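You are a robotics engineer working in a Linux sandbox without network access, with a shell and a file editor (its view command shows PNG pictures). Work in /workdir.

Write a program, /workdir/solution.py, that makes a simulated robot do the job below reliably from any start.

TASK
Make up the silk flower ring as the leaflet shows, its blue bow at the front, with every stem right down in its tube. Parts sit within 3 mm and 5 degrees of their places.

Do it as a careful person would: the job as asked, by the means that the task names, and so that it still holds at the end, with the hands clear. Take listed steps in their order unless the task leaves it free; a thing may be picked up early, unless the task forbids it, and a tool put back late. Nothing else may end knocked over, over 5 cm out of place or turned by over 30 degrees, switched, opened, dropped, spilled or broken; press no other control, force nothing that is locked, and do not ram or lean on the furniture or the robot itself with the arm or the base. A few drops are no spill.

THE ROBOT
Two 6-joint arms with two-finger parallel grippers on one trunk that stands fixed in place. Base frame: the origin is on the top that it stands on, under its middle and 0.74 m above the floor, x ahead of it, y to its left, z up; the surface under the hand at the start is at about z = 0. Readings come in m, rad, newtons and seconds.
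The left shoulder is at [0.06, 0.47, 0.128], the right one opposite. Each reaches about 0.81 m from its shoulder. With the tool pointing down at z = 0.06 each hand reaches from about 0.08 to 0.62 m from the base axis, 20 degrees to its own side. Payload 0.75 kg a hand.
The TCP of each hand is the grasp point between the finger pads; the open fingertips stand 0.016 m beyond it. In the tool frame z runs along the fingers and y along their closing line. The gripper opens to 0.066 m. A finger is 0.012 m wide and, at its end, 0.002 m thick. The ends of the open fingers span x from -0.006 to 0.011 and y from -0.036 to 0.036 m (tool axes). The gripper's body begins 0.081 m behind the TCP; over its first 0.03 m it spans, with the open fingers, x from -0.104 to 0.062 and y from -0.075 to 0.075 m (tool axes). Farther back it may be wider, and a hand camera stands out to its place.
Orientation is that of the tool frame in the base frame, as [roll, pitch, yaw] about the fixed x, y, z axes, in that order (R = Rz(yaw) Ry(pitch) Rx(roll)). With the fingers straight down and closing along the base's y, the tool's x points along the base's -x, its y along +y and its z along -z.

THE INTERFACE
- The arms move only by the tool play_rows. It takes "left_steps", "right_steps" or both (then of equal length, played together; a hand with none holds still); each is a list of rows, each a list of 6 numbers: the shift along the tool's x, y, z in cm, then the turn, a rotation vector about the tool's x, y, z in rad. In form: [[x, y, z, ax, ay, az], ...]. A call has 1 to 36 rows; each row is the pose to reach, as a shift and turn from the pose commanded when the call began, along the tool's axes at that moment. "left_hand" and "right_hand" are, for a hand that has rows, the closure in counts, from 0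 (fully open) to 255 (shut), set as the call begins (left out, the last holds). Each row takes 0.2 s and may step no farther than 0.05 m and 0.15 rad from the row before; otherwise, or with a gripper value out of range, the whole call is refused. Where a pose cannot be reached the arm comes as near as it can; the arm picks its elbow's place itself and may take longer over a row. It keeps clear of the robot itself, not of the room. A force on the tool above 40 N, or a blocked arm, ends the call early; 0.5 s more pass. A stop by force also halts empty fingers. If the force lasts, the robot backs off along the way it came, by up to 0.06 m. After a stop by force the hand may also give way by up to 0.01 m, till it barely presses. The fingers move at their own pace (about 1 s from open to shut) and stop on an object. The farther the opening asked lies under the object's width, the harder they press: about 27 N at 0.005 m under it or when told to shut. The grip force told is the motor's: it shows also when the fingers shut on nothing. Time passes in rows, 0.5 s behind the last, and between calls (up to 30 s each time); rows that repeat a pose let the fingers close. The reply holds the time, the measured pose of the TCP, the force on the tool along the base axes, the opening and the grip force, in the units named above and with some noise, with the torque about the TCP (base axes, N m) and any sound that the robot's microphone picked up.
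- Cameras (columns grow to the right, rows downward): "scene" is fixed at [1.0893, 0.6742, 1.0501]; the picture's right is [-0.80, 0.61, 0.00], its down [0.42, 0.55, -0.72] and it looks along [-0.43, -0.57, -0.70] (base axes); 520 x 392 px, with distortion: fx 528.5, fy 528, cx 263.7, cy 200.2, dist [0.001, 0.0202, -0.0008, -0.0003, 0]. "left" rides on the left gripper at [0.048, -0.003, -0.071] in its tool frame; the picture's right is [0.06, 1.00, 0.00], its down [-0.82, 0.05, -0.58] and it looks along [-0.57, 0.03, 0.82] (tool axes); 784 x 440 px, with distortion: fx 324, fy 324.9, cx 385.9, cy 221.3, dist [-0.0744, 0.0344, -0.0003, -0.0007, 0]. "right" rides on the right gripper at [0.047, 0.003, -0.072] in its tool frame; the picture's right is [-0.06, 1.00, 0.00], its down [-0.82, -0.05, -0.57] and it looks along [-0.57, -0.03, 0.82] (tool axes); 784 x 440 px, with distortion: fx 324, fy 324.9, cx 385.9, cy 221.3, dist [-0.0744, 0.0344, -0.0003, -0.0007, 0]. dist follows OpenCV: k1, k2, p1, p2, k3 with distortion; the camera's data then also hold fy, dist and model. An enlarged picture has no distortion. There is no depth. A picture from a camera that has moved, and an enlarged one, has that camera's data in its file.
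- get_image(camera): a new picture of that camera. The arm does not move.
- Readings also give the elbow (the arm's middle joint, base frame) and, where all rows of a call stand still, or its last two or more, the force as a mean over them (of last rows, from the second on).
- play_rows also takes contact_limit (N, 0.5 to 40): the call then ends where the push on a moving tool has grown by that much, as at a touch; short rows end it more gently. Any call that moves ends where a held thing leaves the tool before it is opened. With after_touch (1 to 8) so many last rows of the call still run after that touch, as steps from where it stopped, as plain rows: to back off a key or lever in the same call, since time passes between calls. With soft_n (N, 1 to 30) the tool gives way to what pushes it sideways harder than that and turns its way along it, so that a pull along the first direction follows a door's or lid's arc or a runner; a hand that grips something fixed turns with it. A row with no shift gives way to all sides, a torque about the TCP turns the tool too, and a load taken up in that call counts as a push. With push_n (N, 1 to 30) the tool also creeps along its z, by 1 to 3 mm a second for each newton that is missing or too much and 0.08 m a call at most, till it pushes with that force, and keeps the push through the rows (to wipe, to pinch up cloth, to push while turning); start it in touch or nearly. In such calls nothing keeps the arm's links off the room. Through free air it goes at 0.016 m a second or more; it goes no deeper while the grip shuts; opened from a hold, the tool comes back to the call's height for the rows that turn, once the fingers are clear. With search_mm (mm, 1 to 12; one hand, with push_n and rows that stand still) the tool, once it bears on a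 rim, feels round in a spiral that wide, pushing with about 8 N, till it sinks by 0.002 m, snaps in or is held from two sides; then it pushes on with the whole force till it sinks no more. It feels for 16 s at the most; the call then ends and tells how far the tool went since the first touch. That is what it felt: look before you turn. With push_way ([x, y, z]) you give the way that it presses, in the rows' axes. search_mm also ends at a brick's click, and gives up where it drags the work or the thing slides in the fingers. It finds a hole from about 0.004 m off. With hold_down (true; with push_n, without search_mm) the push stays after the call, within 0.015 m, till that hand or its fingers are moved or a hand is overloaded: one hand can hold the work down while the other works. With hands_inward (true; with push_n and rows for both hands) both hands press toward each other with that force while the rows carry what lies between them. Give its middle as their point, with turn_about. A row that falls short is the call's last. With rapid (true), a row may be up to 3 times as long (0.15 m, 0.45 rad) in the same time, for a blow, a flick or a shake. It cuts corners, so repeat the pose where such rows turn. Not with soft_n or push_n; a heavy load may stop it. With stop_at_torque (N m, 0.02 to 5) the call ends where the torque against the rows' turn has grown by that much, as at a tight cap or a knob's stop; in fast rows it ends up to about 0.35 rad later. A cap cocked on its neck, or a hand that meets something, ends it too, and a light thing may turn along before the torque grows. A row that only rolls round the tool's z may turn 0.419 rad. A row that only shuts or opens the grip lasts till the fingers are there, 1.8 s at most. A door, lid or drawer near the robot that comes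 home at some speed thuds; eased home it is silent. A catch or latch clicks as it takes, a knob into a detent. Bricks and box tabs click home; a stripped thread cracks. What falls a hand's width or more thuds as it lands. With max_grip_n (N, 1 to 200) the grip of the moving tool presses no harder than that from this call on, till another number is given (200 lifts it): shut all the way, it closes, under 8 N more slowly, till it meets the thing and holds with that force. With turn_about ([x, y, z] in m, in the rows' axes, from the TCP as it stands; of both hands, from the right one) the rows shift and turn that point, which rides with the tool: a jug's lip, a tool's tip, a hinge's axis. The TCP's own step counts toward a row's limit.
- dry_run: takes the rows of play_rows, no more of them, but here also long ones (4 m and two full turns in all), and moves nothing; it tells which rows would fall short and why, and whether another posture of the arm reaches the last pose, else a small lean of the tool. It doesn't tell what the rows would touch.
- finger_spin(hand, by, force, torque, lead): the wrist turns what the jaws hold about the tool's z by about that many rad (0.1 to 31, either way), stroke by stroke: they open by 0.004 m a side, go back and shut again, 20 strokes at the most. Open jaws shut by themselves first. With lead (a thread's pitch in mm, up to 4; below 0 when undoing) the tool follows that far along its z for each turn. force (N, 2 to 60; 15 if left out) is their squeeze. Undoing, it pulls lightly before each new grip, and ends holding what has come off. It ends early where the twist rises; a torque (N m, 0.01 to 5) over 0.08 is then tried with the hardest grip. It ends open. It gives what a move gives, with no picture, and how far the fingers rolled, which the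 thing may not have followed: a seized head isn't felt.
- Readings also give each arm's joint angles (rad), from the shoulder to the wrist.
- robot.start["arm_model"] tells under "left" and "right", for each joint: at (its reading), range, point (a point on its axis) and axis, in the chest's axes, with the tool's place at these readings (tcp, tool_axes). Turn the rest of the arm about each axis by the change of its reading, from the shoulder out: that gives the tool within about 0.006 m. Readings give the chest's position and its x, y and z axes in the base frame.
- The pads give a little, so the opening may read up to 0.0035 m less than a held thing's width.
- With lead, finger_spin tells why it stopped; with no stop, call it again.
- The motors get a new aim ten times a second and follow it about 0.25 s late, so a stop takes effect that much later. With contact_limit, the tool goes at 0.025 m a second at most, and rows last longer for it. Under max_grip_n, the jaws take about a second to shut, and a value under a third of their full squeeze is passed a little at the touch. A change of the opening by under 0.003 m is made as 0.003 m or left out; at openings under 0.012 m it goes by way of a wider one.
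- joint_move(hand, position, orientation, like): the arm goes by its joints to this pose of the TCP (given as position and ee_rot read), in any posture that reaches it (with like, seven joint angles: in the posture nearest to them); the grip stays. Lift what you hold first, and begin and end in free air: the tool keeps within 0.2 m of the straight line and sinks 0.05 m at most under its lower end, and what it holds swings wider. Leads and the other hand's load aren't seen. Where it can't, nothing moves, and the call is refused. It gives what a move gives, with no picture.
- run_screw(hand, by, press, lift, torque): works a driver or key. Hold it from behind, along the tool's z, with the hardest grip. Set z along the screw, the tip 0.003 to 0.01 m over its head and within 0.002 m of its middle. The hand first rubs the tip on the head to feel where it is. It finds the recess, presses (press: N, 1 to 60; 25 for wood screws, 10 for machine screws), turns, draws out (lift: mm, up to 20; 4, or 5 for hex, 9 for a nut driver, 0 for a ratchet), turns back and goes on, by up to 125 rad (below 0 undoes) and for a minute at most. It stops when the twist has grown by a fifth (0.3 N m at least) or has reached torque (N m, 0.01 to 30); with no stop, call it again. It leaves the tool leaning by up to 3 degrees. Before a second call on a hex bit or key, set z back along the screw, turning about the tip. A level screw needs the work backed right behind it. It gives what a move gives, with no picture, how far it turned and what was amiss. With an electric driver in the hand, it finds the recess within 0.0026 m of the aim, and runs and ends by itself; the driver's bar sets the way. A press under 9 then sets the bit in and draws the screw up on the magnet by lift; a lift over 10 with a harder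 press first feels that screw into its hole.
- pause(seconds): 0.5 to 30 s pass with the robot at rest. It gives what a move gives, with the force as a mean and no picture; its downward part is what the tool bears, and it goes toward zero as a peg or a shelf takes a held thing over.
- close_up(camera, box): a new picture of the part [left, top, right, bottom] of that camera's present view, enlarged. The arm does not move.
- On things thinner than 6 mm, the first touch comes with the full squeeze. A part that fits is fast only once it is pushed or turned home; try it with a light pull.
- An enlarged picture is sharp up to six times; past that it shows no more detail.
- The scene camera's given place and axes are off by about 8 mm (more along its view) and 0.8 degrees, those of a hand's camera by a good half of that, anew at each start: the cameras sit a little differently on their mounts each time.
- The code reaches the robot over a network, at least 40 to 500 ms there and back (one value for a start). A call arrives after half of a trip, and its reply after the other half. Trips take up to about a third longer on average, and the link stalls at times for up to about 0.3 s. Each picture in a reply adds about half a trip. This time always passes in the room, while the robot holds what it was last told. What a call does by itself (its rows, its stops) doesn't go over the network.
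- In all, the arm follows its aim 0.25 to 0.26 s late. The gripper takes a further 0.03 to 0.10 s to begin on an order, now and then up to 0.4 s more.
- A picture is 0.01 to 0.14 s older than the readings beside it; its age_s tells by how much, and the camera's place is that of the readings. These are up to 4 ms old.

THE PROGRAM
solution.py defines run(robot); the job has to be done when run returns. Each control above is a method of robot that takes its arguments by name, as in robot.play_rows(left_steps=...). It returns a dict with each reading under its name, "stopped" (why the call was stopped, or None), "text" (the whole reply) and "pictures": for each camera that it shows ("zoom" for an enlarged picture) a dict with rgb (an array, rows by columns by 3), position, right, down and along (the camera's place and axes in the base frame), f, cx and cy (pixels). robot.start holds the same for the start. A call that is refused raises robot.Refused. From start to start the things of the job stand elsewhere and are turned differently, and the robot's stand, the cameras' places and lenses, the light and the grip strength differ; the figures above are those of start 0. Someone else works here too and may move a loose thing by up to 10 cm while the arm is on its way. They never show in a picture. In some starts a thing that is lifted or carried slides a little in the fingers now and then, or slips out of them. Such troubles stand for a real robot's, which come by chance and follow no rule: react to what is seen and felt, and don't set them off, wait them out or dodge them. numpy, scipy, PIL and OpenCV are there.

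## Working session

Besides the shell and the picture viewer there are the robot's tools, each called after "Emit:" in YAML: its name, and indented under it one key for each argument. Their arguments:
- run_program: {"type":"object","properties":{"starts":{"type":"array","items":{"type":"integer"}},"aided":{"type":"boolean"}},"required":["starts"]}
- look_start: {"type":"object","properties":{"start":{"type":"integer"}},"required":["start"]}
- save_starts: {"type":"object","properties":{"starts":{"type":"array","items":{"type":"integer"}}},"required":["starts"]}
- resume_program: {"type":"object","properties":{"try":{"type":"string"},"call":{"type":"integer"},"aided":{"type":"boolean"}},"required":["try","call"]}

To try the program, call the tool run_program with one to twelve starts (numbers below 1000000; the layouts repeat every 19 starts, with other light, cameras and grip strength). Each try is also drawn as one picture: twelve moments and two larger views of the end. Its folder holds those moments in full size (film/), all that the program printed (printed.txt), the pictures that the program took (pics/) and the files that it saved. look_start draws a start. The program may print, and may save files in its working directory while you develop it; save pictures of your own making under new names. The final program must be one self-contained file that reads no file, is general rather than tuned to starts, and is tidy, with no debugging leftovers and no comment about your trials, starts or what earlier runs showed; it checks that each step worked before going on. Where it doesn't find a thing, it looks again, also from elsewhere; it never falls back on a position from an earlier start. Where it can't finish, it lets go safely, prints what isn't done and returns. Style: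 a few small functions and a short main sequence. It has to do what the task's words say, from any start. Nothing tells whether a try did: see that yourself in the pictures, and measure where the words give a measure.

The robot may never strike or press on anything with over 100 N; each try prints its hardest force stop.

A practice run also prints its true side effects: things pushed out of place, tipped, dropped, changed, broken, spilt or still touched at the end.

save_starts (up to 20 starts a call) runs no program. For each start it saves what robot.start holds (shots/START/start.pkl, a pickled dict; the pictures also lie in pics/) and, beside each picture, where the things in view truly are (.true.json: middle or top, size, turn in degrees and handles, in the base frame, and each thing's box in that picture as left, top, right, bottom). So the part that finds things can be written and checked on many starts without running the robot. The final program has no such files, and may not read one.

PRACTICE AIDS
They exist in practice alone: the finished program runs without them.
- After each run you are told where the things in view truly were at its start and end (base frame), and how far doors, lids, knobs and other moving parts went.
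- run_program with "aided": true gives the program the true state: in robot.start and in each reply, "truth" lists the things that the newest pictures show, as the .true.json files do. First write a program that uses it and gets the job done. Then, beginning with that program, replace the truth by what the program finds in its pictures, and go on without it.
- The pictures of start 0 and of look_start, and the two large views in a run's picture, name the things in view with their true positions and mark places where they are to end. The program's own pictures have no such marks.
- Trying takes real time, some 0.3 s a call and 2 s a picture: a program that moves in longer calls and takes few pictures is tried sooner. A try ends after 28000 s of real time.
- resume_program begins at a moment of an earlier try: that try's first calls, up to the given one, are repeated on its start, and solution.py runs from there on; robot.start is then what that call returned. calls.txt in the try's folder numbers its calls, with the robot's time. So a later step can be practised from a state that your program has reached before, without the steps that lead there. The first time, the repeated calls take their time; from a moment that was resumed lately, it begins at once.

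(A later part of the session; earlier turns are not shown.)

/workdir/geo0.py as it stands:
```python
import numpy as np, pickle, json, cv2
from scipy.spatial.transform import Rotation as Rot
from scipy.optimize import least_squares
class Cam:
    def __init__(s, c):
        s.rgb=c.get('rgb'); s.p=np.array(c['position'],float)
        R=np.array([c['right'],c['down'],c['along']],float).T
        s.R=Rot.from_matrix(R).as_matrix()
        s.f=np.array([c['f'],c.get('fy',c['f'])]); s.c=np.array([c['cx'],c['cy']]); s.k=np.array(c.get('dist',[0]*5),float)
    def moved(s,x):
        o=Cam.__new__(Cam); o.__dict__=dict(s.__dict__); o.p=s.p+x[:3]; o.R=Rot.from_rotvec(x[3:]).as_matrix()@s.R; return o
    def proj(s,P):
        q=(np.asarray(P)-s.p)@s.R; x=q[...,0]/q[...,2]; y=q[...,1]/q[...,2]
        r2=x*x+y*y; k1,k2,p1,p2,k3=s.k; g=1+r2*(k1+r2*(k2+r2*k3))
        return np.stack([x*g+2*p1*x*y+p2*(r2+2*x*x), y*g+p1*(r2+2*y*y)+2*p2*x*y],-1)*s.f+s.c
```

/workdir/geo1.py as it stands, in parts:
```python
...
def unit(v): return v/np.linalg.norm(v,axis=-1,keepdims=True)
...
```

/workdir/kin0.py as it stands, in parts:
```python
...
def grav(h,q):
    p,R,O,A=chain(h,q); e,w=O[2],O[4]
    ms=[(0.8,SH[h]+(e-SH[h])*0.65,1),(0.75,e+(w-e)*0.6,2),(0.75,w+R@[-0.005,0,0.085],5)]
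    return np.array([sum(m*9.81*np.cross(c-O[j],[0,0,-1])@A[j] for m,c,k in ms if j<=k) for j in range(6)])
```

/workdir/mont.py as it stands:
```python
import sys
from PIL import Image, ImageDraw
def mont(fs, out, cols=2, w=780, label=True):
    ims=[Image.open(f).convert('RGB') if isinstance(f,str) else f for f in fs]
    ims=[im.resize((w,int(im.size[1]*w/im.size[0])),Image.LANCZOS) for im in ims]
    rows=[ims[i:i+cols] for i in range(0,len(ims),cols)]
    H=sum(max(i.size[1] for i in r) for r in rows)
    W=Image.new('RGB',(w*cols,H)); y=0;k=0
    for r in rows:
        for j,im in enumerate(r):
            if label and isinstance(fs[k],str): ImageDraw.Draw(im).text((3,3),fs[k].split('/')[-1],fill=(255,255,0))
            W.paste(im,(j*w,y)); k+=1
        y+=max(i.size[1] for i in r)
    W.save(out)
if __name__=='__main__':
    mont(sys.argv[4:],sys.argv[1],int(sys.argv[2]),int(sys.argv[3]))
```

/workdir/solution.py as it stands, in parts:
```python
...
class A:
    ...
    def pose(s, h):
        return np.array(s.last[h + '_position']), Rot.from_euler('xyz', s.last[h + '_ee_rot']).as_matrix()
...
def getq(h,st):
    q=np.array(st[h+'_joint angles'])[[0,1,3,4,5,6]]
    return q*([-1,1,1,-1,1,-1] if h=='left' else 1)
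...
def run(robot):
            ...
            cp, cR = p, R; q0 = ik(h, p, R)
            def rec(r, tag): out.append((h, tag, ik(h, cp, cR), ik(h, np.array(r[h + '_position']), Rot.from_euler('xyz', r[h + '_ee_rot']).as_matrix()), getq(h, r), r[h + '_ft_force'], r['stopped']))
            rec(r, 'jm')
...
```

```bash
cd /workdir; python3 -c "
import pickle,numpy as np,glob
from kin0 import *
np.set_printoptions(precision=1,suppress=True,linewidth=200)
L=pickle.load(open(sorted(glob.glob('runs/*/log.pkl'))[-1],'rb'))
for i,(h,t,qc,qm,qe,f,st) in enumerate(L):
    if t=='jm': print(h,qc,grav(h,qc))
    if i<33 or t in('jm',40,-40,20,-20,10) and i<108: print(t,(qc-qm)*1000,np.array(f) if i<33 else '',st or '')
"
```

```text
right [ 0.8  0.3  1.3  0.   1.3 -0. ] [ 0.   6.7  3.7 -0.   0.2 -0. ]
jm [ -2.9  -2.5 -20.    2.3  -1.3  -3.2] [-5.7 -5.5 -2.6] 
0 [ -2.8  -3.6 -17.8   2.3  -1.4  -3. ] [-6.2 -5.2 -1.4] 
3 [ -0.1  -5.3 -12.4   5.3  -2.1  -0.3] [-5.8 -6.3 -2.9] 
6 [  3.8  -4.6 -14.7   1.2   0.5   3.5] [-5.9 -7.  -3.4] 
9 [  1.5  -2.3 -16.1   3.9   3.6   3.3] [-5.3 -4.7 -1.5] 
12 [  4.   -0.2 -20.1   1.8   6.6   3.2] [-4.9 -4.8 -1.7] 
15 [  3.4  -5.8 -16.1   0.1   0.3   4.8] [-6.7 -6.8 -2.5] 
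18 [  1.2  -3.9 -17.2   3.5   2.5   1.6] [-5.4 -5.8 -2.5] 
21 [  4.3  -2.4 -21.1   0.8   7.1   4.2] [-6.2 -6.1 -1.8] 
24 [  2.5  -0.6 -21.6   3.3   7.    4.5] [-5.5 -5.  -0.5] 
27 [  3.4  -5.6 -14.3   0.7  -1.2   5.5] [-6.2 -7.  -3.2] 
30 [  0.4  -3.  -17.3   4.7   2.4   3.4] [-5.  -5.1 -1.6] 
27 [ -2.5  -7.6 -11.2   1.7  -2.1   0.4] [-6.2 -5.8 -3.1] 
24 [ -1.4 -10.4  -7.5  -2.    0.9   1.8] [2.3 1.8 1.4] 
21 [ -2.9 -14.2  -3.8  -0.6  -2.2   1.2] [1.4 3.2 0.7] 
18 [ -3.  -16.6  -1.7  -3.8  -4.9  -0.9] [0.3 0.7 0.2] 
15 [ -2.6 -20.1  -3.6  -1.4  -2.8  -1.8] [4.4 4.7 3.5] 
12 [ -2.2 -23.3   0.4  -4.2  -6.6  -1.5] [3.3 3.3 1. ] 
9 [ -3.2 -26.3  -5.2  -3.5   0.9  -3.4] [5.9 5.7 1.7] 
6 [ -1.7 -27.5 -10.3  -4.4   4.1  -2.4] [7.4 7.1 0.6] 
3 [ -2.1 -31.2  -4.6  -1.8  -1.9  -4.3] [ 3.8  3.8 -1.7] 
0 [ -1.8 -27.9  -9.2  -2.4   4.3  -4.7] [7.1 8.3 3.1] 
-3 [ -3.5 -31.2  -6.5  -2.1   0.9  -5.4] [ 6.5  6.1 -0.1] 
-6 [ -0.3 -33.1  -4.   -5.   -1.7  -3.4] [5.6 6.  0.6] 
-9 [ -0.5 -34.7  -2.9  -5.3   0.9  -1.4] [6.  5.7 0.5] 
-12 [ -0.9 -35.7   0.1  -5.8  -3.2  -2.6] [8.  7.9 1. ] 
40 [ -0.1  -3.4 -17.    6.3   1.    4.7] [-6.5 -7.5 -3.3] 
40 [ -0.1  -3.9 -15.9   6.5   0.5   3.5] [-5.9 -6.9 -1.6] 
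-40 [  2.8 -36.4   6.   -6.1  -9.6  -0.6] [8.5 6.9 1.9] 
-40 [  2.  -35.9   4.7  -4.1  -8.8  -0.9] [8.6 6.6 2.1] 
20 [  0.8  -5.8 -15.5   5.6   2.9   3.1] [-5.8 -6.3 -3.5] 
-20 [  0.7 -35.3   3.1  -0.2  -6.1  -3.2] [9.2 7.6 1.4] 
10 [  0.   -2.8 -17.5   6.    0.6  -0.4] [-5.7 -5.9 -3.1] 
right [ 0.2 -0.1  1.8  0.   1.4  0. ] [0.  4.2 3.6 0.  0.1 0. ]
jm [ -1.4 -22.   -2.6  -0.1   5.4  -3.8]  
40 [ -2.4  -1.6 -14.1   7.5  -0.1  -2.7]  
40 [ -2.2  -4.1 -11.3   2.4  -2.1  -3.8]  
-40 [ -2.2 -23.5  -0.3  -2.9  -1.9  -3.5]  
-40 [ -1.5 -23.   -1.2  -2.2  -1.4  -1. ]  
20 [  0.3  -3.9 -14.9   6.4   3.8  -1.7]  
-20 [ -2.8 -22.4  -1.1  -2.5  -6.5  -4. ]  
10 [  0.6  -1.3 -16.    3.6   1.    6.4]  
right [0.7 0.6 1.  0.  0.8 0. ] [ 0.   8.3  4.  -0.   0.5  0. ]
jm [ -3.   -5.6 -19.5  -3.4  -6.3   4.5]  
40 [ -0.9  -6.  -19.8   0.5   2.5   4.6]  
40 [ -1.5  -6.3 -19.    2.9   2.1   1. ]  
-40 [ -0.6 -37.7  -6.7  -0.6  -2.5  -3.8]  
-40 [  0.1 -36.8  -8.5  -3.5  -0.6   0.1]  
20 [ -3.6  -6.2 -18.2   8.6  -0.5   2.4]  
-20 [  0.5 -38.2  -9.   -2.3  -1.5  -2.7]  
10 [ -0.5  -8.8 -24.3   2.9   6.8   5.8]  
left [-0.8  0.3  1.3  0.   1.3  0. ] [ 0.   6.7  3.7 -0.   0.2 -0. ]
jm [  1.   -8.6   3.2  -0.1 -10.4   2.7]  
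40 [ -1.5  -2.  -20.4   2.4   4.2   4.7]  
40 [ -1.6  -4.2 -16.7   0.7  -0.1   2.8]  
-40 [  1.7 -28.7  -2.9  -7.3  -6.6  -3.9]  
-40 [  1.8 -28.2  -4.   -7.6  -6.   -2.7]  
20 [ -0.9  -0.4 -23.9   2.2   5.9   0.9]  
-20 [ -1.8 -32.3  -2.7  -2.   -4.5  -7.6]  
10 [ -0.3  -7.7 -12.9   0.6  -1.2   6. ]  
left [-0.2 -0.1  1.8  0.   1.4 -0. ] [0.  4.2 3.6 0.  0.1 0. ]
left [-0.7  0.6  1.   0.   0.8 -0. ] [0.  8.3 4.  0.  0.5 0. ]
```

```bash
cd /workdir; python3 -c "
import pickle,numpy as np,cv2
from PIL import Image
from mont import mont
from geo0 import *
np.set_printoptions(precision=1,suppress=True,linewidth=200)
ims=[]
for s,h in [(0,'right'),(3,'left'),(7,'right'),(9,'left')]:
    d=pickle.load(open(f'shots/{s}/start.pkl','rb')); c=Cam(d['pictures'][h]); p=np.array(d[h+'_position']); R=Rot.from_euler('xyz',d[h+'_ee_rot']).as_matrix()
    print(R.T@(c.p-p)*1000,np.degrees(Rot.from_matrix(R.T@c.R).as_rotvec()))
    im=cv2.resize((255*(c.rgb/255.)**0.6).astype(np.uint8),None,fx=4,fy=4,interpolation=cv2.INTER_CUBIC)
    for x in (-0.006,0.011):
        for y in (-0.033,0.033):
            u=c.proj(p+R@[x,y,0.016]); cv2.circle(im,(int(u[0]*4+2),int(u[1]*4+2)),3,(255,0,255),-1)
    ims.append(Image.fromarray(im[120*4:260*4,200*4:590*4]))
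mont(ims,'v/a.png',2,780)
"
```

```text
[ 48.    2.8 -71.1] [-26.9 -28.4  90.2]
[ 47.7  -3.2 -71.9] [-28.2 -26.6  83.7]
[ 47.1   2.6 -69.5] [-26.9 -28.5  90.3]
[ 47.8  -3.2 -72.1] [-28.1 -26.5  83.7]
```

View /workdir/v/a.png

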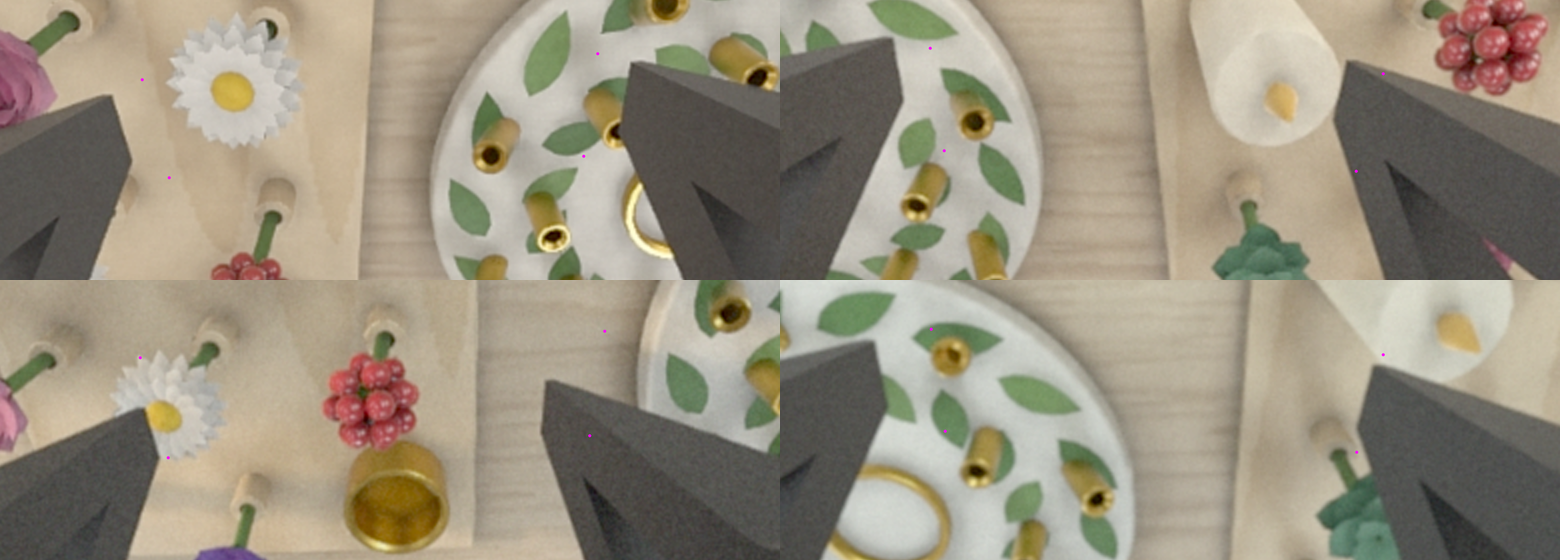

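```bash
cd /workdir; cat > fin1.py <<'EOF'
import pickle,numpy as np,cv2
from geo0 import *
from geo1 import unit
np.set_printoptions(precision=2,suppress=True,linewidth=200)
def model(m,w):
    xa,xb,kb,ka,ko,zt,t,yb=m; P=[];N=[]
    for sg in (1,-1):
        for s in np.linspace(0.002,0.02,8): P.append([xb-kb*s,sg*(w/2+yb*s),zt-s]);N.append([0,-sg,0])
        for s in np.linspace(0.2,0.8,5): P.append([xa+(xb-xa)*s,sg*w/2,zt]);N.append([0,-sg,0])
        for s in np.linspace(0.001,0.02,8): P.append([xa+ka*s,sg*(w/2+t+ko*s),zt-s]);N.append([1,0,0.5])
    return np.array(P),np.array(N,float)
def meas(c,P,N,w,lum):
    u=c.proj(P); n=unit(c.proj(P+N*1e-4)-u)
    tg=np.zeros_like(u)
    for a,b in ((0,8),(8,13),(13,21),(21,29),(29,34),(34,42)): tg[a:b]=unit(u[b-1]-u[a])
    n=unit(n-tg*(n*tg).sum(1)[:,None])
    t=np.arange(-w-3,w+3.01,0.5); xy=(u[:,None]+n[:,None]*t[None,:,None]).astype(np.float32)
    v=cv2.remap(lum,xy[...,0],xy[...,1],cv2.INTER_LINEAR); g=np.clip(v[:,7:-5]-v[:,5:-7],0,None)*(v[:,1:-11]<70); tt=t[6:-6]
    i=g.argmax(1); r=np.arange(len(i)); j=np.clip(i[:,None]+np.arange(-3,4),0,len(tt)-1); ww=g[r[:,None],j]**3+1e-9
    return u+n*((ww*tt[j]).sum(1)/ww.sum(1))[:,None],n,g[r,i]>6
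m=np.array([0.005,-0.005,0.1,0.3,0.45,0.016,0.001,0.0]); S=[]
for s in range(19):
    d=pickle.load(open(f'shots/{s}/start.pkl','rb'))
    for h in ('left','right'):
        c=Cam(d['pictures'][h]); p=np.array(d[h+'_position']); R=Rot.from_euler('xyz',d[h+'_ee_rot']).as_matrix()
        c.p=R.T@(c.p-p); c.R=R.T@c.R; lum=cv2.GaussianBlur(c.rgb.astype(np.float32).mean(2),(0,0),0.6)
        P,N=model(m,0.066); D=cv2.GaussianBlur((lum<65).astype(np.float32),(0,0),3); best=(-99,)
        for dz in np.arange(-0.02,0.021,0.002):
            cc=c.moved(np.r_[c.R[:,2]*dz,0,0,0]); u=cc.proj(P); n=unit(cc.proj(P+N*1e-4)-u); dd=np.arange(-50,51,2)
            f=lambda u:D[np.clip((u[:,1,None,None]+dd[None,:,None]).astype(int),0,439),np.clip((u[:,0,None,None]+dd[None,None,:]).astype(int),0,783)].sum(0)
            sc=f(u-n*5)-f(u+n*5); i,j=np.unravel_index(sc.argmax(),sc.shape)
            if sc[i,j]>best[0]: best=(sc[i,j],cc,u+[dd[j],dd[i]])
        x=least_squares(lambda x:(c.moved(np.r_[x,0,0,0]).proj(P)-best[2]).ravel(),np.zeros(3)).x
        S.append([c,lum,np.r_[x,0,0,0],h,s])
for w in (8,5,3,3):
    M=[meas(c.moved(x),*model(m,0.066),w,lum) for c,lum,x,h,s in S]
    def res(z):
        P,_=model(z[:8],0.066); r=[]
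        for k,((c,*_),(q,n,ok)) in enumerate(zip(S,M)):
            x=z[8+6*k:14+6*k]; e=((c.moved(x).proj(P)-q)*n).sum(1)[ok]/0.3
            r+=[np.sign(e)*np.sqrt(2*np.log1p(e*e/2)),c.R.T@x[:3]/[0.003,0.003,0.007],x[3:]/0.006]
        return np.concatenate(r+[[(z[5]-0.016)/0.0001,(z[6]-0.001)/0.001,z[7]/0.02]])
    z=least_squares(res,np.r_[m,np.concatenate([s[2] for s in S])],x_scale='jac',max_nfev=15).x; m=z[:8]
    for k,s in enumerate(S): s[2]=z[8+6*k:14+6*k]
    print(m*1000)
X=np.array([np.r_[c.R.T@x[:3]*1000,np.degrees(c.R.T@x[3:])] for c,l,x,h,s in S]); print(X.mean(0),X.std(0),np.abs(X).max(0))
print(np.array([np.median(np.abs(((c.moved(x).proj(model(m,0.066)[0])-q)*n).sum(1))) for (c,l,x,h,s),(q,n,ok) in zip(S,M)]))
for hh in ('left','right'): print(np.mean([c.p+x[:3] for c,l,x,h,s in S if h==hh],0)*1000,np.std([c.p+x[:3] for c,l,x,h,s in S if h==hh],0)*1000,np.std([c.p for c,l,x,h,s in S if h==hh],0)*1000,np.std([c.f[0] for c,l,x,h,s in S if h==hh]))
EOF
time python3 fin1.py
```

```text
[  9.79  -0.43 290.97 194.65 446.52  16.     0.99  70.12]
[  9.38  -0.65 316.62 207.03 411.2   16.     1.45  75.91]
[  9.4   -0.64 317.88 206.48 411.34  16.     1.44  76.29]
[  9.39  -0.64 317.43 207.21 408.73  16.     1.46  76.08]
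[ 0.53  0.03 -0.46 -0.02  0.02  0.1 ] [2.61 2.33 6.6  0.26 0.27 0.29] [ 5.19  3.86 13.61  0.55  0.6   0.83]
[0.07 0.12 0.07 0.08 0.13 0.08 0.12 0.05 0.18 0.11 0.11 0.07 0.07 0.11 0.09 0.07 0.09 0.08 0.09 0.06 0.09 0.1  0.08 0.08 0.1  0.05 0.06 0.09 0.05 0.1  0.07 0.08 0.07 0.1  0.08 0.11 0.09 0.07]
[ 47.18  -2.56 -72.5 ] [3.76 2.64 4.64] [0.27 0.26 0.21] 0.0
[ 48.16   3.64 -71.55] [4.89 2.46 5.84] [0.32 0.23 0.41] 0.0
real	0m17.243s
user	0m21.564s
sys	0m0.167s
```

```bash
cd /workdir; mkdir -p src; cat > src/a_geom.py <<'EOF'
import cv2
import numpy as np
from scipy.optimize import least_squares
from scipy.spatial.transform import Rotation

UP = np.array([0.0, 0.0, 1.0])


class Trouble(Exception):
    """A step did not work."""


# ---------------------------------------------------------------- geometry

def unit(v):
    return v / (np.linalg.norm(v, axis=-1, keepdims=True) + 1e-12)


def dot(a, b):
    return (a * b).sum(-1, keepdims=True)


def angle(a, b):
    return np.degrees(np.arccos(np.clip(a @ b, -1, 1)))


def heading(a):
    return np.stack([np.cos(a), np.sin(a), np.zeros_like(a)], -1)


def turn(v):
    return cv2.Rodrigues(np.asarray(v, float))[0]


def rotvec(R):
    return Rotation.from_matrix(R).as_rotvec()


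def frame(R=np.eye(3), p=(0, 0, 0)):
    T = np.eye(4)
    T[:3, :3], T[:3, 3] = R, p
    return T


def inverse(T):
    return frame(T[:3, :3].T, -T[:3, :3].T @ T[:3, 3])


def apply(T, points):
    return np.asarray(points) @ T[:3, :3].T + T[:3, 3]


def nudge(x):
    return frame(turn(x[3:]), x[:3])


def difference(A, B):
    """The nudge, in A's axes, that takes frame A to frame B."""
    D = inverse(A) @ B
    return np.r_[D[:3, 3], rotvec(D[:3, :3])]


def shifted(T, by):
    return frame(T[:3, :3], T[:3, 3] + by)


def tool_frame(p, along, toward):
    """The tool at p, fingers along `along`, its camera on the side of `toward`."""
    x = unit(toward - along * (toward @ along))
    return frame(np.stack([x, np.cross(along, x), along], 1), p)


def robust_fit(misfit, prior, scale):
    """Gauss-Newton from zero: outlier-proof misfits and a plain prior term."""
    x = np.zeros(len(scale))
    for _ in range(5):
        r, e = misfit(x), prior(x)
        steps = x + np.diag(scale) * 1e-3
        J = np.stack([misfit(s) - r for s in steps], 1) * 1e3
        K = np.stack([prior(s) - e for s in steps], 1) * 1e3
        w = 1 / (1 + r * r)
        x = x - scale * np.linalg.solve(J.T @ (J * w[:, None]) + K.T @ K, J.T @ (r * w) + K.T @ e)
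    return x

EOF
cat > src/b_view.py <<'EOF'

# ---------------------------------------------------------------- pictures

def ramp(v, zero, one):
    return np.clip((v - zero) / (one - zero), 0, 1)


COLOURS = {
    'brass': lambda r, g, b: ramp(b / r, .55, .4) * ramp(g / r, 1.02, .92) * ramp(g / r, .42, .52),
    'finger': lambda r, g, b: ramp(r + g + b, 260, 190),
    'bow': lambda r, g, b: ramp(b / r, 1.3, 1.7) * ramp(g / r, 1., 1.15),
    'stem': lambda r, g, b: ramp(g / r, 1.05, 1.3) * ramp(b / g, .8, .68),
}


class View:
    """A picture with its lens and its camera's frame."""

    def __init__(self, data, pose=None):
        axes = np.array([data['right'], data['down'], data['along']], float).T
        self.pose = frame(turn(rotvec(axes)), data['position']) if pose is None else pose
        self.focal = np.array([data['f'], data.get('fy', data['f'])])
        self.middle = np.array([data['cx'], data['cy']])
        self.dist = np.array(data.get('dist', [0] * 5), float)
        self.rgb = cv2.GaussianBlur(data['rgb'].astype(np.float32), (0, 0), 0.6)
        self.size = np.array(self.rgb.shape[1::-1])
        self.masks = {}

    @property
    def eye(self):
        return self.pose[:3, 3]

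    def mask(self, colour):
        if colour not in self.masks:
            self.masks[colour] = COLOURS[colour](*np.moveaxis(self.rgb + 4, 2, 0))
        return self.masks[colour]

    def project(self, points, pose=None):
        T = self.pose if pose is None else pose
        q = (np.asarray(points) - T[:3, 3]) @ T[:3, :3]
        depth = np.maximum(q[..., 2], 1e-3)
        x, y = q[..., 0] / depth, q[..., 1] / depth
        k1, k2, p1, p2, k3 = self.dist
        r2 = np.minimum(x * x + y * y, 4)
        g = 1 + r2 * (k1 + r2 * (k2 + r2 * k3))
        return np.stack([x * g + 2 * p1 * x * y + p2 * (r2 + 2 * x * x),
                         y * g + 2 * p2 * x * y + p1 * (r2 + 2 * y * y)], -1) * self.focal + self.middle

    def rays(self, pixels):
        flat = (np.asarray(pixels, float) - self.middle) / self.focal
        xy = cv2.undistortPoints(flat.reshape(-1, 1, 2), np.eye(3), self.dist).reshape(-1, 2)
        return unit(np.c_[xy, np.ones(len(xy))] @ self.pose[:3, :3].T).reshape(flat.shape[:-1] + (3,))

    def scale(self, point):
        """Pixels per metre at a point."""
        return self.focal[0] / max((point - self.eye) @ self.pose[:3, 2], 0.01)

    def shows(self, pixels, margin=0):
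        return ((pixels >= margin) & (pixels <= self.size - 1 - margin)).all(-1)

    def edges(self, colour, outline, reach):
        """Seek a colour's border across an outline; gives pixels, normals and which were found."""
        points, tangents, outward = outline
        u = self.project(points)
        t = unit(self.project(points + tangents * 1e-4) - u)
        n = np.stack([-t[:, 1], t[:, 0]], 1)
        n *= np.sign(dot(n, self.project(points + outward * 1e-4) - u))
        s = np.arange(-round(reach) - 3, round(reach) + 3.1, 0.5)
        across = u[:, None] + n[:, None] * s[:, None]
        c, m = sample(self.rgb, across), sample(self.mask(colour), across)
        step = np.linalg.norm(c[:, 7:-5] - c[:, 5:-7], axis=2)
        score = step * np.clip(m[:, 2:-10] - m[:, 10:-2] - 0.2, 0, 1)
        best = np.clip(score.argmax(1)[:, None] + np.arange(-3, 4), 0, step.shape[1] - 1)
        w = np.take_along_axis(step, best, 1) ** 3 + 1e-9
        offset = (w * s[6:-6][best]).sum(1) / w.sum(1)
        found = (score.max(1) > 2) & self.shows(across, 1).all(1)
        return u + n * offset[:, None], n, found

    def snap(self, colour, outline, reaches, spread):
        """Move the camera's frame till the outline lies on the picture's edges; gives the points that do."""
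        first = self.pose
        for reach in reaches:
            points = outline[0]
            pixels, n, found = self.edges(colour, outline, reach)
            x = robust_fit(
                lambda x: dot(self.project(points, self.pose @ nudge(x)) - pixels, n)[found, 0] * 3 / reach,
                lambda x: difference(first, self.pose @ nudge(x)) / spread, spread)
            self.pose = self.pose @ nudge(x)
        return found & (np.abs(dot(self.project(points) - pixels, n)[:, 0]) < 1.0)

    def slide(self, colour, inside, outside, nudges, reach):
        """Coarse search: the camera frame that puts the colour on `inside` and none on `outside`."""
        soft = cv2.GaussianBlur(self.mask(colour), (0, 0), 2.5)
        d = np.arange(-reach, reach + 1, 2.0)
        shifts = np.stack(np.meshgrid(d, d), -1).reshape(-1, 2)
        tries = []
        for x in nudges:
            u, v = (self.project(p, self.pose @ nudge(x)) for p in (inside, outside))
            score = sample(soft, u + shifts[:, None]).mean(1) - sample(soft, v + shifts[:, None]).mean(1)
            tries.append((score.max(), u + shifts[score.argmax()]))
        return max(tries, key=lambda t: t[0])[1]

    def settle(self, points, pixels, spread):
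        seen = self.shows(pixels)
        x = least_squares(lambda x: np.r_[(self.project(points, self.pose @ nudge(x)) - pixels)[seen].ravel(),
                                          x / spread], np.zeros(6), x_scale=spread).x
        self.pose = self.pose @ nudge(x)


def sample(image, pixels):
    p = np.clip(pixels, -9999, 9999).astype(np.float32)
    return cv2.remap(image, p[..., 0], p[..., 1], cv2.INTER_LINEAR)


def spread(metres, degrees):
    return np.r_[np.ones(3) * metres, np.ones(3) * np.radians(degrees)]


def joined(outlines):
    return tuple(np.concatenate(part) for part in zip(*outlines))


def cylinder_sides(eye, origin, axis, radius, stations):
    """The two straight borders of a cylinder as seen from eye: points, tangents, outward normals."""
    v = eye - origin - axis * ((eye - origin) @ axis)
    c = min(radius / np.linalg.norm(v), 1)
    side = np.cross(axis, unit(v)) * np.sqrt(1 - c * c)
    n = np.repeat([unit(v) * c + side, unit(v) * c - side], len(stations), 0)
    return origin + np.tile(stations, 2)[:, None] * axis + n * radius, np.tile(axis, (len(n), 1)), n


def cylinder_rim(eye, middle, axis, radius, count):
    """The part of an end's rim that borders the cylinder as seen from eye; axis points out of that end."""
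    near = unit(eye - middle - axis * ((eye - middle) @ axis))
    a = np.linspace(-1.2, 1.2, count)[:, None]
    m = (np.cos(a) * near + np.sin(a) * np.cross(axis, near)) * -np.sign((eye - middle) @ axis)
    return middle + m * radius, np.cross(axis, m), unit(m + axis)

EOF
cat > src/c_arm.py <<'EOF'

# ---------------------------------------------------------------- arms

UPPER_ARM = np.array([0.05955, 0, 0.3])
FOREARM, HAND, JAWS = 0.3, 0.19974, 0.066
X, Y, Z = np.eye(3)


class Arm:
    """One arm: its calibrated kinematics, and moves that allow for the joints' friction."""

    def __init__(self, robot, side):
        self.robot, self.side = robot, side
        self.sign = 1 if side == 'left' else -1
        self.shoulder = np.array([0.06, 0.47 * self.sign, 0.128])
        self.errors = np.zeros(8)
        self.fix = np.eye(4)
        self.lag = np.array([[-2, -4.8, -4.8, -4, -4, -3], [2, -0.7, -0.4, 4, 3, 3]]) * 1e-3
        self.read(robot.start)
        self.command = self.reading
        self.mount = inverse(self.reading) @ View(robot.start['pictures'][side]).pose

    def chain(self, q):
        """The tool's frame, a point on each joint's axis, and the axes."""
        R, axes = np.eye(3), []
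        for j, axis in enumerate((Z, Y, Y, Z, Y, Z)):
            R = R @ turn(axis * q[j])
            axes.append(R @ axis)
            if j == 1:
                elbow = self.shoulder + R @ UPPER_ARM
            if j == 2:
                wrist = elbow + R[:, 2] * FOREARM
        return frame(R, wrist + R[:, 2] * HAND), np.repeat([self.shoulder, elbow, wrist], 2, 0), np.array(axes)

    def load(self, q):
        """Gravity's torque on shoulder and elbow, N m."""
        T, at, axes = self.chain(q)
        parts = np.array([at[0] * .35 + at[2] * .65, at[2] * .4 + at[4] * .6, at[4] + T[:3, 2] * 0.085])
        out = np.cross(axes[1], UP)
        return np.array([((parts - at[0]) @ out).sum(), ((parts[1:] - at[2]) @ out).sum()]) * 7.5

    def bend(self, q, errors=None):
        e = self.errors if errors is None else errors
        return e[:6] + np.r_[0, e[6:] * self.load(q), 0, 0, 0]

    def tool(self, q=None):
        """Where the tool truly is at these motor angles."""
        q = self.q if q is None else q
        return self.fix @ self.chain(q + self.bend(q))[0]

    def posture(self, T):
        """Joint angles of the ideal arm for a tool frame, and how far the wrist is from the shoulder."""
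        w = T[:3, 3] - T[:3, 2] * HAND - self.shoulder
        a, offset, far = np.linalg.norm(UPPER_ARM), np.arctan2(*UPPER_ARM[::2]), np.linalg.norm(w)
        b = np.arccos(np.clip((far ** 2 - a ** 2 - FOREARM ** 2) / (2 * a * FOREARM), -1, 0.98))
        q = [np.arctan2(w[1], w[0]), np.arctan2(np.hypot(*w[:2]), w[2]) - offset
             - np.arctan2(FOREARM * np.sin(b), a + FOREARM * np.cos(b)), b + offset]
        M = (turn(Z * q[0]) @ turn(Y * (q[1] + q[2]))).T @ T[:3, :3]
        roll = np.arctan2(M[1, 2] * M[0, 2], M[0, 2] ** 2 + 0.01)
        M = turn(Z * roll).T @ M
        return np.r_[q, roll, np.arctan2(M[0, 2], M[2, 2]), np.arctan2(M[1, 0], M[1, 1])], far

    def solve(self, T, q, point=np.zeros(3), axis=Z):
        """Motor angles near q for a tool frame: exact in `point`, nearly so in `axis`, lax in the spin about it."""
        T, q = inverse(self.fix) @ T, q.copy()
        goal, along = apply(T, point), T[:3, :3] @ axis
        weigh = np.eye(3) / 0.008 - np.outer(along, along) * (1 / 0.008 - 1 / 0.06)
        for _ in range(8):
            now, at, axes = self.chain(q + self.bend(q))
            p = apply(now, point)
            J = np.r_[np.cross(axes, p - at).T / 2e-4, weigh @ axes.T, np.eye(6)[3:4] / 0.8]
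            r = np.r_[(goal - p) / 2e-4, weigh @ rotvec(T[:3, :3] @ now[:3, :3].T), -q[3] / 0.8]
            step = np.linalg.solve(J.T @ J + np.eye(6) * 4, J.T @ r)
            q += step * min(1, 0.3 / np.abs(step).max())
            q[2] = max(q[2], 0.36)
            if np.abs(step).max() < 3e-4:
                break
        return q

    def read(self, reply):
        """Take over a reply; the pose reading refines the coarser joint readings."""
        get = lambda name: np.array(reply[f'{self.side}_{name}'])
        self.reading = frame(Rotation.from_euler('xyz', get('ee_rot')).as_matrix(), get('position'))
        q = get('joint angles')[[0, 1, 3, 4, 5, 6]] * [-self.sign, 1, 1, -self.sign, 1, -self.sign]
        T, at, axes = self.chain(q)
        J = np.r_[np.cross(axes, T[:3, 3] - at).T * 4, axes.T / 3, np.eye(6)]
        r = np.r_[(self.reading - T)[:3, 3] * 4, rotvec(self.reading[:3, :3] @ T[:3, :3].T) / 3, np.zeros(6)]
        self.q = q + np.linalg.lstsq(J * 1e3, r * 1e3, rcond=None)[0]
        self.width, self.squeeze = float(get('gripper_width')), float(get('gripper_force'))
        self.force = get('ft_force')

    def play(self, poses, opening=None, **options):
        """Command these poses, one a row; gives the reason if the call was stopped."""
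        rows, last = [], np.zeros(6)
        for T in poses:
            row = difference(self.command, T) * [100, 100, 100, 1, 1, 1]
            n = int(max(np.linalg.norm((row - last)[:3]) / 4.5, np.linalg.norm((row - last)[3:]) / 0.14)) + 1
            rows += [(last + (row - last) * (k + 1) / n).tolist() for k in range(n)]
            last = row
        if len(rows) > 36:
            half = len(poses) // 2
            return self.play(poses[:half], opening, **options) or self.play(poses[half:], **options)
        if opening is not None:
            options[self.side + '_hand'] = int(np.clip(round(255 * (1 - opening / JAWS)), 0, 255))
        reply = self.robot.play_rows(**{self.side + '_steps': rows}, **options)
        self.read(reply)
        self.command = self.reading if reply['stopped'] else poses[-1]
        return reply['stopped']

    def anchor(self, lift=0.0):
        """Make the commanded pose a known one."""
        T = shifted(self.reading, UP * lift)
        self.read(self.robot.joint_move(hand=self.side, position=T[:3, 3].tolist(),
                                        orientation=Rotation.from_matrix(T[:3, :3]).as_euler('xyz').tolist()))
        self.command = T

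    def follow(self, path, learn=True, **options):
        """Lead the motors along joint angles, each command ahead of its joint by what friction holds back."""
        scale = lambda q: np.r_[1, np.maximum(self.load(q), 2), 1, 1, 1]
        at, way, aims = self.q.copy(), np.zeros(6), []
        for q in path:
            moves = np.abs(q - at) > 6e-4
            way, at = np.where(moves, np.sign(q - at), way), np.where(moves, q, at)
            aims.append(q + scale(q) * (self.lag.mean(0) + way * (self.lag[1] - self.lag[0]) / 2))
        begin = self.q
        stopped = self.play([self.chain(q)[0] for q in aims], **options)
        if learn and not stopped:
            seen = (aims[-1] - self.q) / scale(self.q)
            for j in np.flatnonzero(((self.q - begin) * way > 2e-3) & (np.abs(self.q - path[-1]) < 0.015)):
                self.lag[int(way[j] > 0), j] += 0.35 * (seen[j] - self.lag[int(way[j] > 0), j])
        self.goal = path[-1]
        return stopped

    def route(self, frames, point=np.zeros(3), axis=Z, step=0.04):
        """Joint angles along straight lines through these tool frames, easing into the last."""
        path, q, A = [], self.q, self.tool()
        for B in frames:
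            x = difference(A, B)
            n = int(max(np.linalg.norm(x[:3]), np.linalg.norm(x[3:]) * 0.33) / step) + 1
            parts = np.arange(1, n + 1) / n
            if B is frames[-1]:
                parts = np.r_[parts[:-1], 1 - 0.4 / n, 1 - 0.1 / n, 1]
            for part in parts:
                q = self.solve(A @ nudge(x * part), q, point, axis)
                path.append(q)
            A = B
        return path

    def go(self, frames, point=np.zeros(3), axis=Z, step=0.04, **options):
        return self.follow(self.route(frames, point, axis, step), **options)

    def grip(self, opening, rows=4, **options):
        return self.play([self.command] * rows, opening, **options)

    def outward(self, p, tilt):
        """The tool at p, its fingers leaning away from the shoulder by tilt degrees."""
        out = unit((p - self.shoulder) * [1, 1, 0])
        return tool_frame(p, out * np.sin(np.radians(tilt)) - UP * np.cos(np.radians(tilt)), -out)

    def look(self):
        return View(self.robot.get_image(camera=self.side)['pictures'][self.side], self.tool() @ self.mount)

EOF
cat > src/d_ring.py <<'EOF'

# ---------------------------------------------------------------- the ring base, and calibration on it

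TUBE_RADIUS, TUBE_LEAN = 0.0072, np.radians(22)
DECK, SEAT_RADII, SEAT_TOP = 0.020, (0.0278, 0.0325), 0.0264
INNER, OUTER = heading(np.arange(8) * np.pi / 4), heading((np.arange(8) + 0.5) * np.pi / 4)
MOUTHS = np.r_[INNER * 0.0728 + UP * 0.050, OUTER * 0.1130 + UP * 0.0508]
AXES = np.r_[np.tile(UP, (8, 1)), OUTER * np.sin(TUBE_LEAN) + UP * np.cos(TUBE_LEAN)]
BRASS = np.r_[MOUTHS - AXES * 0.005, MOUTHS - AXES * 0.015, MOUTHS - AXES * 0.025, INNER * 0.03 + UP * 0.024]
PLAIN = np.r_[OUTER * 0.046, INNER * 0.046, INNER * 0.112, OUTER * 0.073] + UP * DECK


def ring_outline(ring, eye):
    """The borders of the brass tubes and of the cup's seat."""
    eye, parts = apply(inverse(ring), eye), []
    for mouth, axis in zip(MOUTHS, AXES):
        parts.append(cylinder_sides(eye, mouth, -axis, TUBE_RADIUS, np.linspace(0.003, 0.025, 6)))
        parts.append(cylinder_rim(eye, mouth - axis * 3e-4, axis, TUBE_RADIUS - 3e-4, 5))
    for radius, side in zip(SEAT_RADII, (-1, 1)):
        m = heading(np.arange(24) * np.pi / 12)
        faces = dot(m * side, eye - m * radius) > 0
        parts.append((m * radius + UP * np.where(faces, DECK, SEAT_TOP), np.cross(UP, m),
                      m * side + UP * np.where(faces, -1, 1)))
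    points, tangents, outward = joined(parts)
    return apply(ring, points), tangents @ ring[:3, :3].T, outward @ ring[:3, :3].T


def register(view, ring, coarse=False):
    """Correct a view's camera frame by the ring; gives how many edge points agree."""
    slack = spread(0.01, 3) if coarse else spread(0.002, 0.5)
    if coarse:
        nudges = [[0, 0, d, 0, 0, a] for d in (-0.012, 0, 0.012) for a in np.radians(np.arange(-8, 9, 2))]
        brass = apply(ring, BRASS)
        view.settle(brass, view.slide('brass', brass, apply(ring, PLAIN), nudges, 56), slack)
    for reaches in ((7, 5), (3, 2)):
        agree = view.snap('brass', ring_outline(ring, view.eye), reaches, slack)
    return int(agree.sum())


def finger_outline(opening):
    """The borders of both fingertips as the hand's camera sees them, in the tool frame."""
    back, mid = np.linspace(0.002, 0.02, 8)[:, None], np.linspace(0.002, 0.008, 5)[:, None]
    parts = []
    for side in (1, -1):
        for corner, s, way, out in (([-0.0006, 0, 0.016], back, [-0.317, 0.076, -1], [0, -1, 0]),
                                    ([-0.0006, 0, 0.016], mid, [1, 0, 0], [0, -1, 0]),
                                    ([0.0094, 0.0015, 0.016], back, [0.207, 0.409, -1], [1, 0, 0.5])):
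            line = (np.array(corner) + Y * opening / 2 + s * way, way + 0 * s, out + 0 * s)
            parts.append([part * [1, side, 1] for part in line])
    return joined(parts)


def measure_mount(arm, view):
    """The camera's frame in the tool frame, from where it shows the open fingertips; None if unclear."""
    keep, view.pose = view.pose, arm.mount
    outline, slack = finger_outline(arm.width), spread(0.006, 0.1)
    points, margin = outline[0], unit(outline[2]) * 0.0015
    nudges = [[0, 0, d, 0, 0, 0] for d in np.arange(-0.02, 0.021, 0.002)]
    view.settle(points - margin, view.slide('finger', points - margin, points + margin, nudges, 50), slack)
    agree = view.snap('finger', outline, (6, 4, 3, 2), slack)
    mount, view.pose = view.pose, keep
    return mount if agree.mean() > 0.7 else None


def find_ring(view, near=None):
    """The ring's frame, but for which eighth is its front, from the brass in a view."""
    soft = cv2.GaussianBlur(view.mask('brass'), (0, 0), max(view.scale(np.array([0.47, 0, 0])) * 0.003, 0.8))
    best = (0, None)
    x, y = (np.arange(0.3, 0.66, 0.004), np.arange(-0.3, 0.3, 0.004)) if near is None else \
        near[:2, 3, None] + np.arange(-0.02, 0.021, 0.002)
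    places = np.stack(np.meshgrid(x, y, [0]), -1).reshape(-1, 1, 3)
    for yaw in np.radians(np.arange(-22.5, 22.5, 2.5)):
        on, off = (sample(soft, view.project(places + p @ turn(UP * yaw).T)).mean(1) for p in (BRASS, PLAIN))
        k = np.argmax(on - off)
        best = max(best, ((on - off)[k], frame(turn(UP * yaw), places[k, 0])), key=lambda b: b[0])
    return best[1] if best[0] > 0.12 else None


def enlarge(robot, camera, view, points):
    """An enlarged picture of what a view shows round these points."""
    u = view.project(points)
    middle, half = (u.max(0) + u.min(0)) / 2, max(((u.max(0) - u.min(0)) / view.size).max(), 1 / 6) * view.size / 2
    half = np.minimum(half, view.size / 2)
    middle = np.clip(middle, half, view.size - half)
    reply = robot.close_up(camera=camera, box=np.r_[middle - half, middle + half].tolist())
    return View(reply['pictures']['zoom'], view.pose)


def calibrate(arms, ring, sightings):
    """Fit the joints' offsets and sag, and the ring's place, to camera frames measured against the ring."""
    slack = np.r_[0.015, 0.012, 0.012, 0.03, 0.02, 0.03, 0.001, 0.002, [0.004] * 3]
    slack = np.r_[slack, slack, 0.02, 0.02, 0.04]
    placed = lambda x: shifted(ring, [x[22], x[23], 0]) @ frame(turn(UP * x[24]))
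    mount = lambda arm, e: frame(turn(e[8:]), [0, 0, 0]) @ arm.mount

    def misfit(x):
        out = [x / slack]
        for arm, q, seen in sightings:
            e = x[11 * arms.index(arm):][:11]
            camera = arm.chain(q + arm.bend(q, e[:8]))[0] @ mount(arm, e)
            out.append(difference(camera, placed(x) @ seen) / spread(0.0004, 0.1))
        return np.concatenate(out)

    fit = least_squares(misfit, np.zeros(25), x_scale=slack, loss='soft_l1', f_scale=2)
    for k, arm in enumerate(arms):
        e = fit.x[11 * k:][:11]
        arm.errors, arm.mount = e[:8], mount(arm, e)
    return placed(fit.x), fit

EOF
cat > src/dev.py <<'EOF'

# ---- development hooks
import pickle, time, zlib
LOG = []
class Spy:
    def __init__(s, robot):
        s._r = robot; s.start = robot.start; s.Refused = robot.Refused; s.n = 0; s.truth = robot.start.get('truth')
    def __getattr__(s, name):
        f = getattr(s._r, name)
        def g(**kw):
            r = f(**kw); s.n += 1
            if r.get('truth'): s.truth = r['truth']
            if r.get('stopped'): note('STOP', name, r['stopped'])
            LOG.append(('call', s.n, name, kw, {k: v for k, v in r.items() if k != 'pictures'}))
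            return r
        return g
_vi = View.__init__
def _init(self, data, pose=None):
    _vi(self, data, pose)
    self.id = len(LOG)
    LOG.append(('view', dict(data, rgb=cv2.imencode('.png', data['rgb'])[1]), self.pose.copy()))
View.__init__ = _init
NOTES = []
def note(*a):
    s = ' '.join(np.array2string(np.asarray(x), precision=2, suppress_small=True, max_line_width=300) if isinstance(x, (np.ndarray, float)) else str(x) for x in a)
    NOTES.append(s); open('notes.txt', 'a').write(f'[{len(LOG)}] ' + s + '\n')
def keep(tag, **kw): LOG.append((tag, kw))
def dump(): pickle.dump(LOG, open('log.pkl', 'wb'))
EOF
cat > exp/e3.py <<'EOF'
def startup(robot):
    arms = [Arm(robot, 'left'), Arm(robot, 'right')]
    for a in arms:
        a.anchor(0.02)
        a.park = a.outward(np.array([0.36, a.sign * 0.40, 0.25]), 0)
        a.go([a.park])
    scene = View(robot.get_image(camera='scene')['pictures']['scene'])
    ring = find_ring(scene)
    z = enlarge(robot, 'scene', scene, apply(ring, np.r_[INNER * 0.135, MOUTHS * 1.1]))
    ring = find_ring(z, ring); note('ring', ring[:2, 3] * 1000, register(z, ring, True))
    S = []
    for a in arms:
        out = unit((ring[:3, 3] - a.shoulder) * [1, 1, 0]); side = np.cross(UP, out); mounts = []; views = []
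        for back, by, h, tilt, spin in [(0.14, 0, 0.22, 3, 0), (0.09, 0.03, 0.17, 15, 30), (0.13, 0, 0.17, 30, 0), (0.09, -0.03, 0.17, 15, -30)]:
            T = a.outward(ring[:3, 3] - out * back + side * by + UP * h, tilt) @ frame(turn(Z * np.radians(spin)))
            a.go([T]); note('err', difference(a.tool(), T) * 1000, (a.q - a.goal) * 1000)
            v = a.look(); m = measure_mount(a, v); note('mount', None if m is None else difference(a.mount, m) * 1000)
            if m is not None: mounts.append(difference(a.mount, m))
            views.append((a.q, v))
        a.mount = a.mount @ nudge(np.median(mounts, 0))
        for q, v in views:
            v.pose = a.tool(q) @ a.mount; p0 = v.pose
            note('agree', register(v, ring, True), difference(p0, v.pose) * 1000)
            S.append((a, q, inverse(ring) @ v.pose))
        a.go([a.park])
    r2, fit = calibrate(arms, ring, S)
    scene.pose = r2 @ inverse(ring) @ z.pose; ring = r2
    note('cal', fit.x * 1000, 'res', np.abs(fit.fun[25:]).max(), np.sqrt((fit.fun[25:] ** 2).mean()), 'ring', ring[:3, 3] * 1000, np.degrees(rotvec(ring[:3, :3])))
    keep('cal', ring=ring, scene=scene.pose, errors=[a.errors for a in arms], mount=[a.mount for a in arms], S=[(a.side, q, T) for a, q, T in S])
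    return arms, ring, scene
EOF
cat > exp/e4.py <<'EOF'
def run(robot):
    robot = Spy(robot)
    try:
        arms, ring, scene = startup(robot)
        things = robot.start['truth']
        note('truth', [t for t in things if 'ring' in t['name']])
        for a in arms:
            mine = [t for t in things if t['centre'][1] * a.sign > 0.12]
            C = np.mean([t['centre'] for t in mine], 0)
            enlarge(robot, 'scene', scene, C + np.array([[x, y, z] for x in (-.12, .12) for y in (-.11, .11) for z in (-0.05, 0.06)]))
        a = arms[1]
        done = set()
        for t in things:
            kind = t['name']
            if t['centre'][1] > -0.2 or kind in done: continue
            done.add(kind)
            top = np.array(t['centre']); top[2] = t['foot_top_z'][1]
            for depth in (0.006, 0.014):
                p = top - UP * depth
                T = a.outward(p, 15); T = T @ frame(p=[-0.0035, 0, -0.004])
                pre = T @ frame(p=[0, 0, -0.06])
                if depth < 0.01:
                    a.go([shifted(pre, UP * 0.04), pre], opening=0.066); a.look()
                a.go([T], step=0.015); note(kind, depth, 'err', difference(a.tool(), T) * 1000)
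                v = a.look()
                a.grip(0.0, 7, max_grip_n=10); note('  width', a.width * 1000, a.squeeze); v = a.look()
                if depth > 0.01:
                    a.go([shifted(T, UP * 0.04)], step=0.015); note('  lifted', a.width * 1000, a.squeeze); a.look()
                    enlarge(robot, 'scene', scene, p + np.array([[0, 0, -0.06], [0, 0, 0.07]]))
                    note('  truth', [u for u in robot.truth if u['name'] == kind and abs(u['centre'][0] - p[0]) + abs(u['centre'][1] - p[1]) < 0.03], t['centre'])
                    a.go([T], step=0.01)
                a.grip(0.066)
            a.go([pre, shifted(pre, UP * 0.04)])
        a.go([a.park])
    finally:
        dump()
EOF
cat src/a_*.py src/b_*.py src/c_*.py src/d_*.py src/dev.py exp/e3.py exp/e4.py > solution.py
cat > dl.py <<'EOF'
import glob, pickle, sys, os
import numpy as np, cv2
from PIL import Image
from mont import mont
np.set_printoptions(precision=2, suppress=True, linewidth=220)
exec(''.join(open(f).read() for f in sorted(glob.glob('/workdir/src/[a-z]_*.py'))))
def rundir(k):
    return sorted(glob.glob('/workdir/runs/*'))[k] if isinstance(k,int) else glob.glob(f'/workdir/runs/{k}*')[0]
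def load(k=-1): return pickle.load(open(rundir(k)+'/log.pkl','rb'))
def rgb(e): return cv2.imdecode(e[1]['rgb'],1)
def view(e): return View(dict(e[1],rgb=rgb(e)),e[2])
def views(L): return [i for i,e in enumerate(L) if e[0]=='view']
def pil(e,text=None):
    im=rgb(e) if isinstance(e,tuple) else np.ascontiguousarray(e).astype(np.uint8)
    if text is not None: cv2.putText(im,str(text),(4,18),0,0.6,(255,255,0),2)
    return Image.fromarray(im)
def dots(im,u,col=(255,0,255),k=1,r=1):
    for a in np.reshape(u,(-1,2)):
        if np.abs(a).max()<5000: cv2.circle(im,(int(round(a[0]*k+(k-1)/2)),int(round(a[1]*k+(k-1)/2))),r,col,-1)
EOF
python3 -c "
from dl import *
import time
for s in (0,1,4,18):
    d=pickle.load(open(f'shots/{s}/start.pkl','rb')); v=View(d['pictures']['scene']); t=time.time(); r=find_ring(v); print(r[:2,3]*1000,np.degrees(rotvec(r[:3,:3])),time.time()-t)
class R: start=d
a=Arm(R,'left'); print(difference(a.mount,measure_mount(a,View(d['pictures']['left'])))*1000, difference(a.reading,a.tool())*1000, a.load(a.q))
T=a.outward(np.array([0.45,0.0,0.15]),30); p=a.route([T]); print(len(p),p[-1],a.posture(T),difference(a.tool(p[-1]),T)*1000)
"
```

```text
[484. -68.] [0.  0.  2.5] 1.374192714691162
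[472. -36.] [ 0.  0. 10.] 1.470810890197754
[468. -24.] [ 0.   0.  -2.5] 1.2902247905731201
[460. -48.] [0. 0. 5.] 1.2900598049163818
[ 2.83  1.15 -5.53 -0.65  1.15 -1.31] [ 0.02  0.03 -0.04 -0.39  0.41  1.7 ] [4.95 3.58]
20 [-0.88  0.57  1.09  0.    0.96 -0.  ] (array([-0.88,  0.57,  1.09, -0.  ,  0.96, -0.  ]), np.float64(0.5468112321756667)) [-0. -0.  0.  0.  0.  0.]
```

Emit:
run_program:
  starts: [3]
  aided: true

```text
start 3: the program ran to its end; ended at 159 s after 112 calls; force stops 0; side effects: none; picture: runs/007_start3/film.png
truly, at the start (base frame, m): flower ring base middle [0.454, -0.055, 0.027], turned 88.0 degrees; silk daisy pick middle [0.47, -0.329, 0.05], turned 90.0 degrees; silk rose pick middle [0.556, 0.183, 0.054], turned 96.0 degrees; silk anemone pick middle [0.446, 0.325, 0.052], turned 96.0 degrees; silk rose pick middle [0.467, -0.406, 0.054], turned 90.0 degrees; silk daisy pick middle [0.379, -0.251, 0.05], turned 90.0 degrees; silk rose pick middle [0.455, 0.251, 0.054], turned 96.0 degrees; silk anemone pick middle [0.558, -0.325, 0.052], turned 90.0 degrees; silk rose pick middle [0.38, -0.329, 0.054], turned 90.0 degrees; eucalyptus sprig middle [0.463, 0.17, 0.054], turned 96.0 degrees; berry sprig middle [0.561, -0.404, 0.055], turned 90.0 degrees; eucalyptus sprig middle [0.377, -0.406, 0.054], turned 90.0 degrees; berry sprig middle [0.539, 0.338, 0.055], turned 96.0 degrees; eucalyptus sprig middle [0.356, 0.316, 0.054], turned 96.0 degrees; berry sprig middle [0.469, -0.251, 0.055], turned 90.0 degrees; eucalyptus sprig middle [0.544, 0.258, 0.054], turned 96.0 degrees
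truly, at the end (base frame, m): flower ring base middle [0.454, -0.055, 0.027], turned 88.0 degrees; silk daisy pick middle [0.489, -0.384, 0.023], turned -112.0 degrees; silk rose pick middle [0.556, 0.183, 0.054], turned 96.0 degrees; silk anemone pick middle [0.446, 0.325, 0.052], turned 96.0 degrees; silk rose pick middle [0.496, -0.612, 0.019], turned 112.0 degrees; silk daisy pick middle [0.378, -0.251, 0.05], turned 90.0 degrees; silk rose pick middle [0.455, 0.251, 0.054], turned 96.0 degrees; silk anemone pick middle [0.561, -0.328, 0.051], turned 90.0 degrees; silk rose pick middle [0.378, -0.33, 0.054], turned 90.0 degrees; eucalyptus sprig middle [0.463, 0.17, 0.054], turned 96.0 degrees; berry sprig middle [0.561, -0.408, 0.055], turned 85.0 degrees; eucalyptus sprig middle [0.27, -0.42, 0.045], turned 131.0 degrees; berry sprig middle [0.539, 0.338, 0.055], turned 96.0 degrees; eucalyptus sprig middle [0.356, 0.316, 0.054], turned 96.0 degrees; berry sprig middle [0.469, -0.252, 0.055], turned 90.0 degrees; eucalyptus sprig middle [0.544, 0.258, 0.054], turned 96.0 degrees
```

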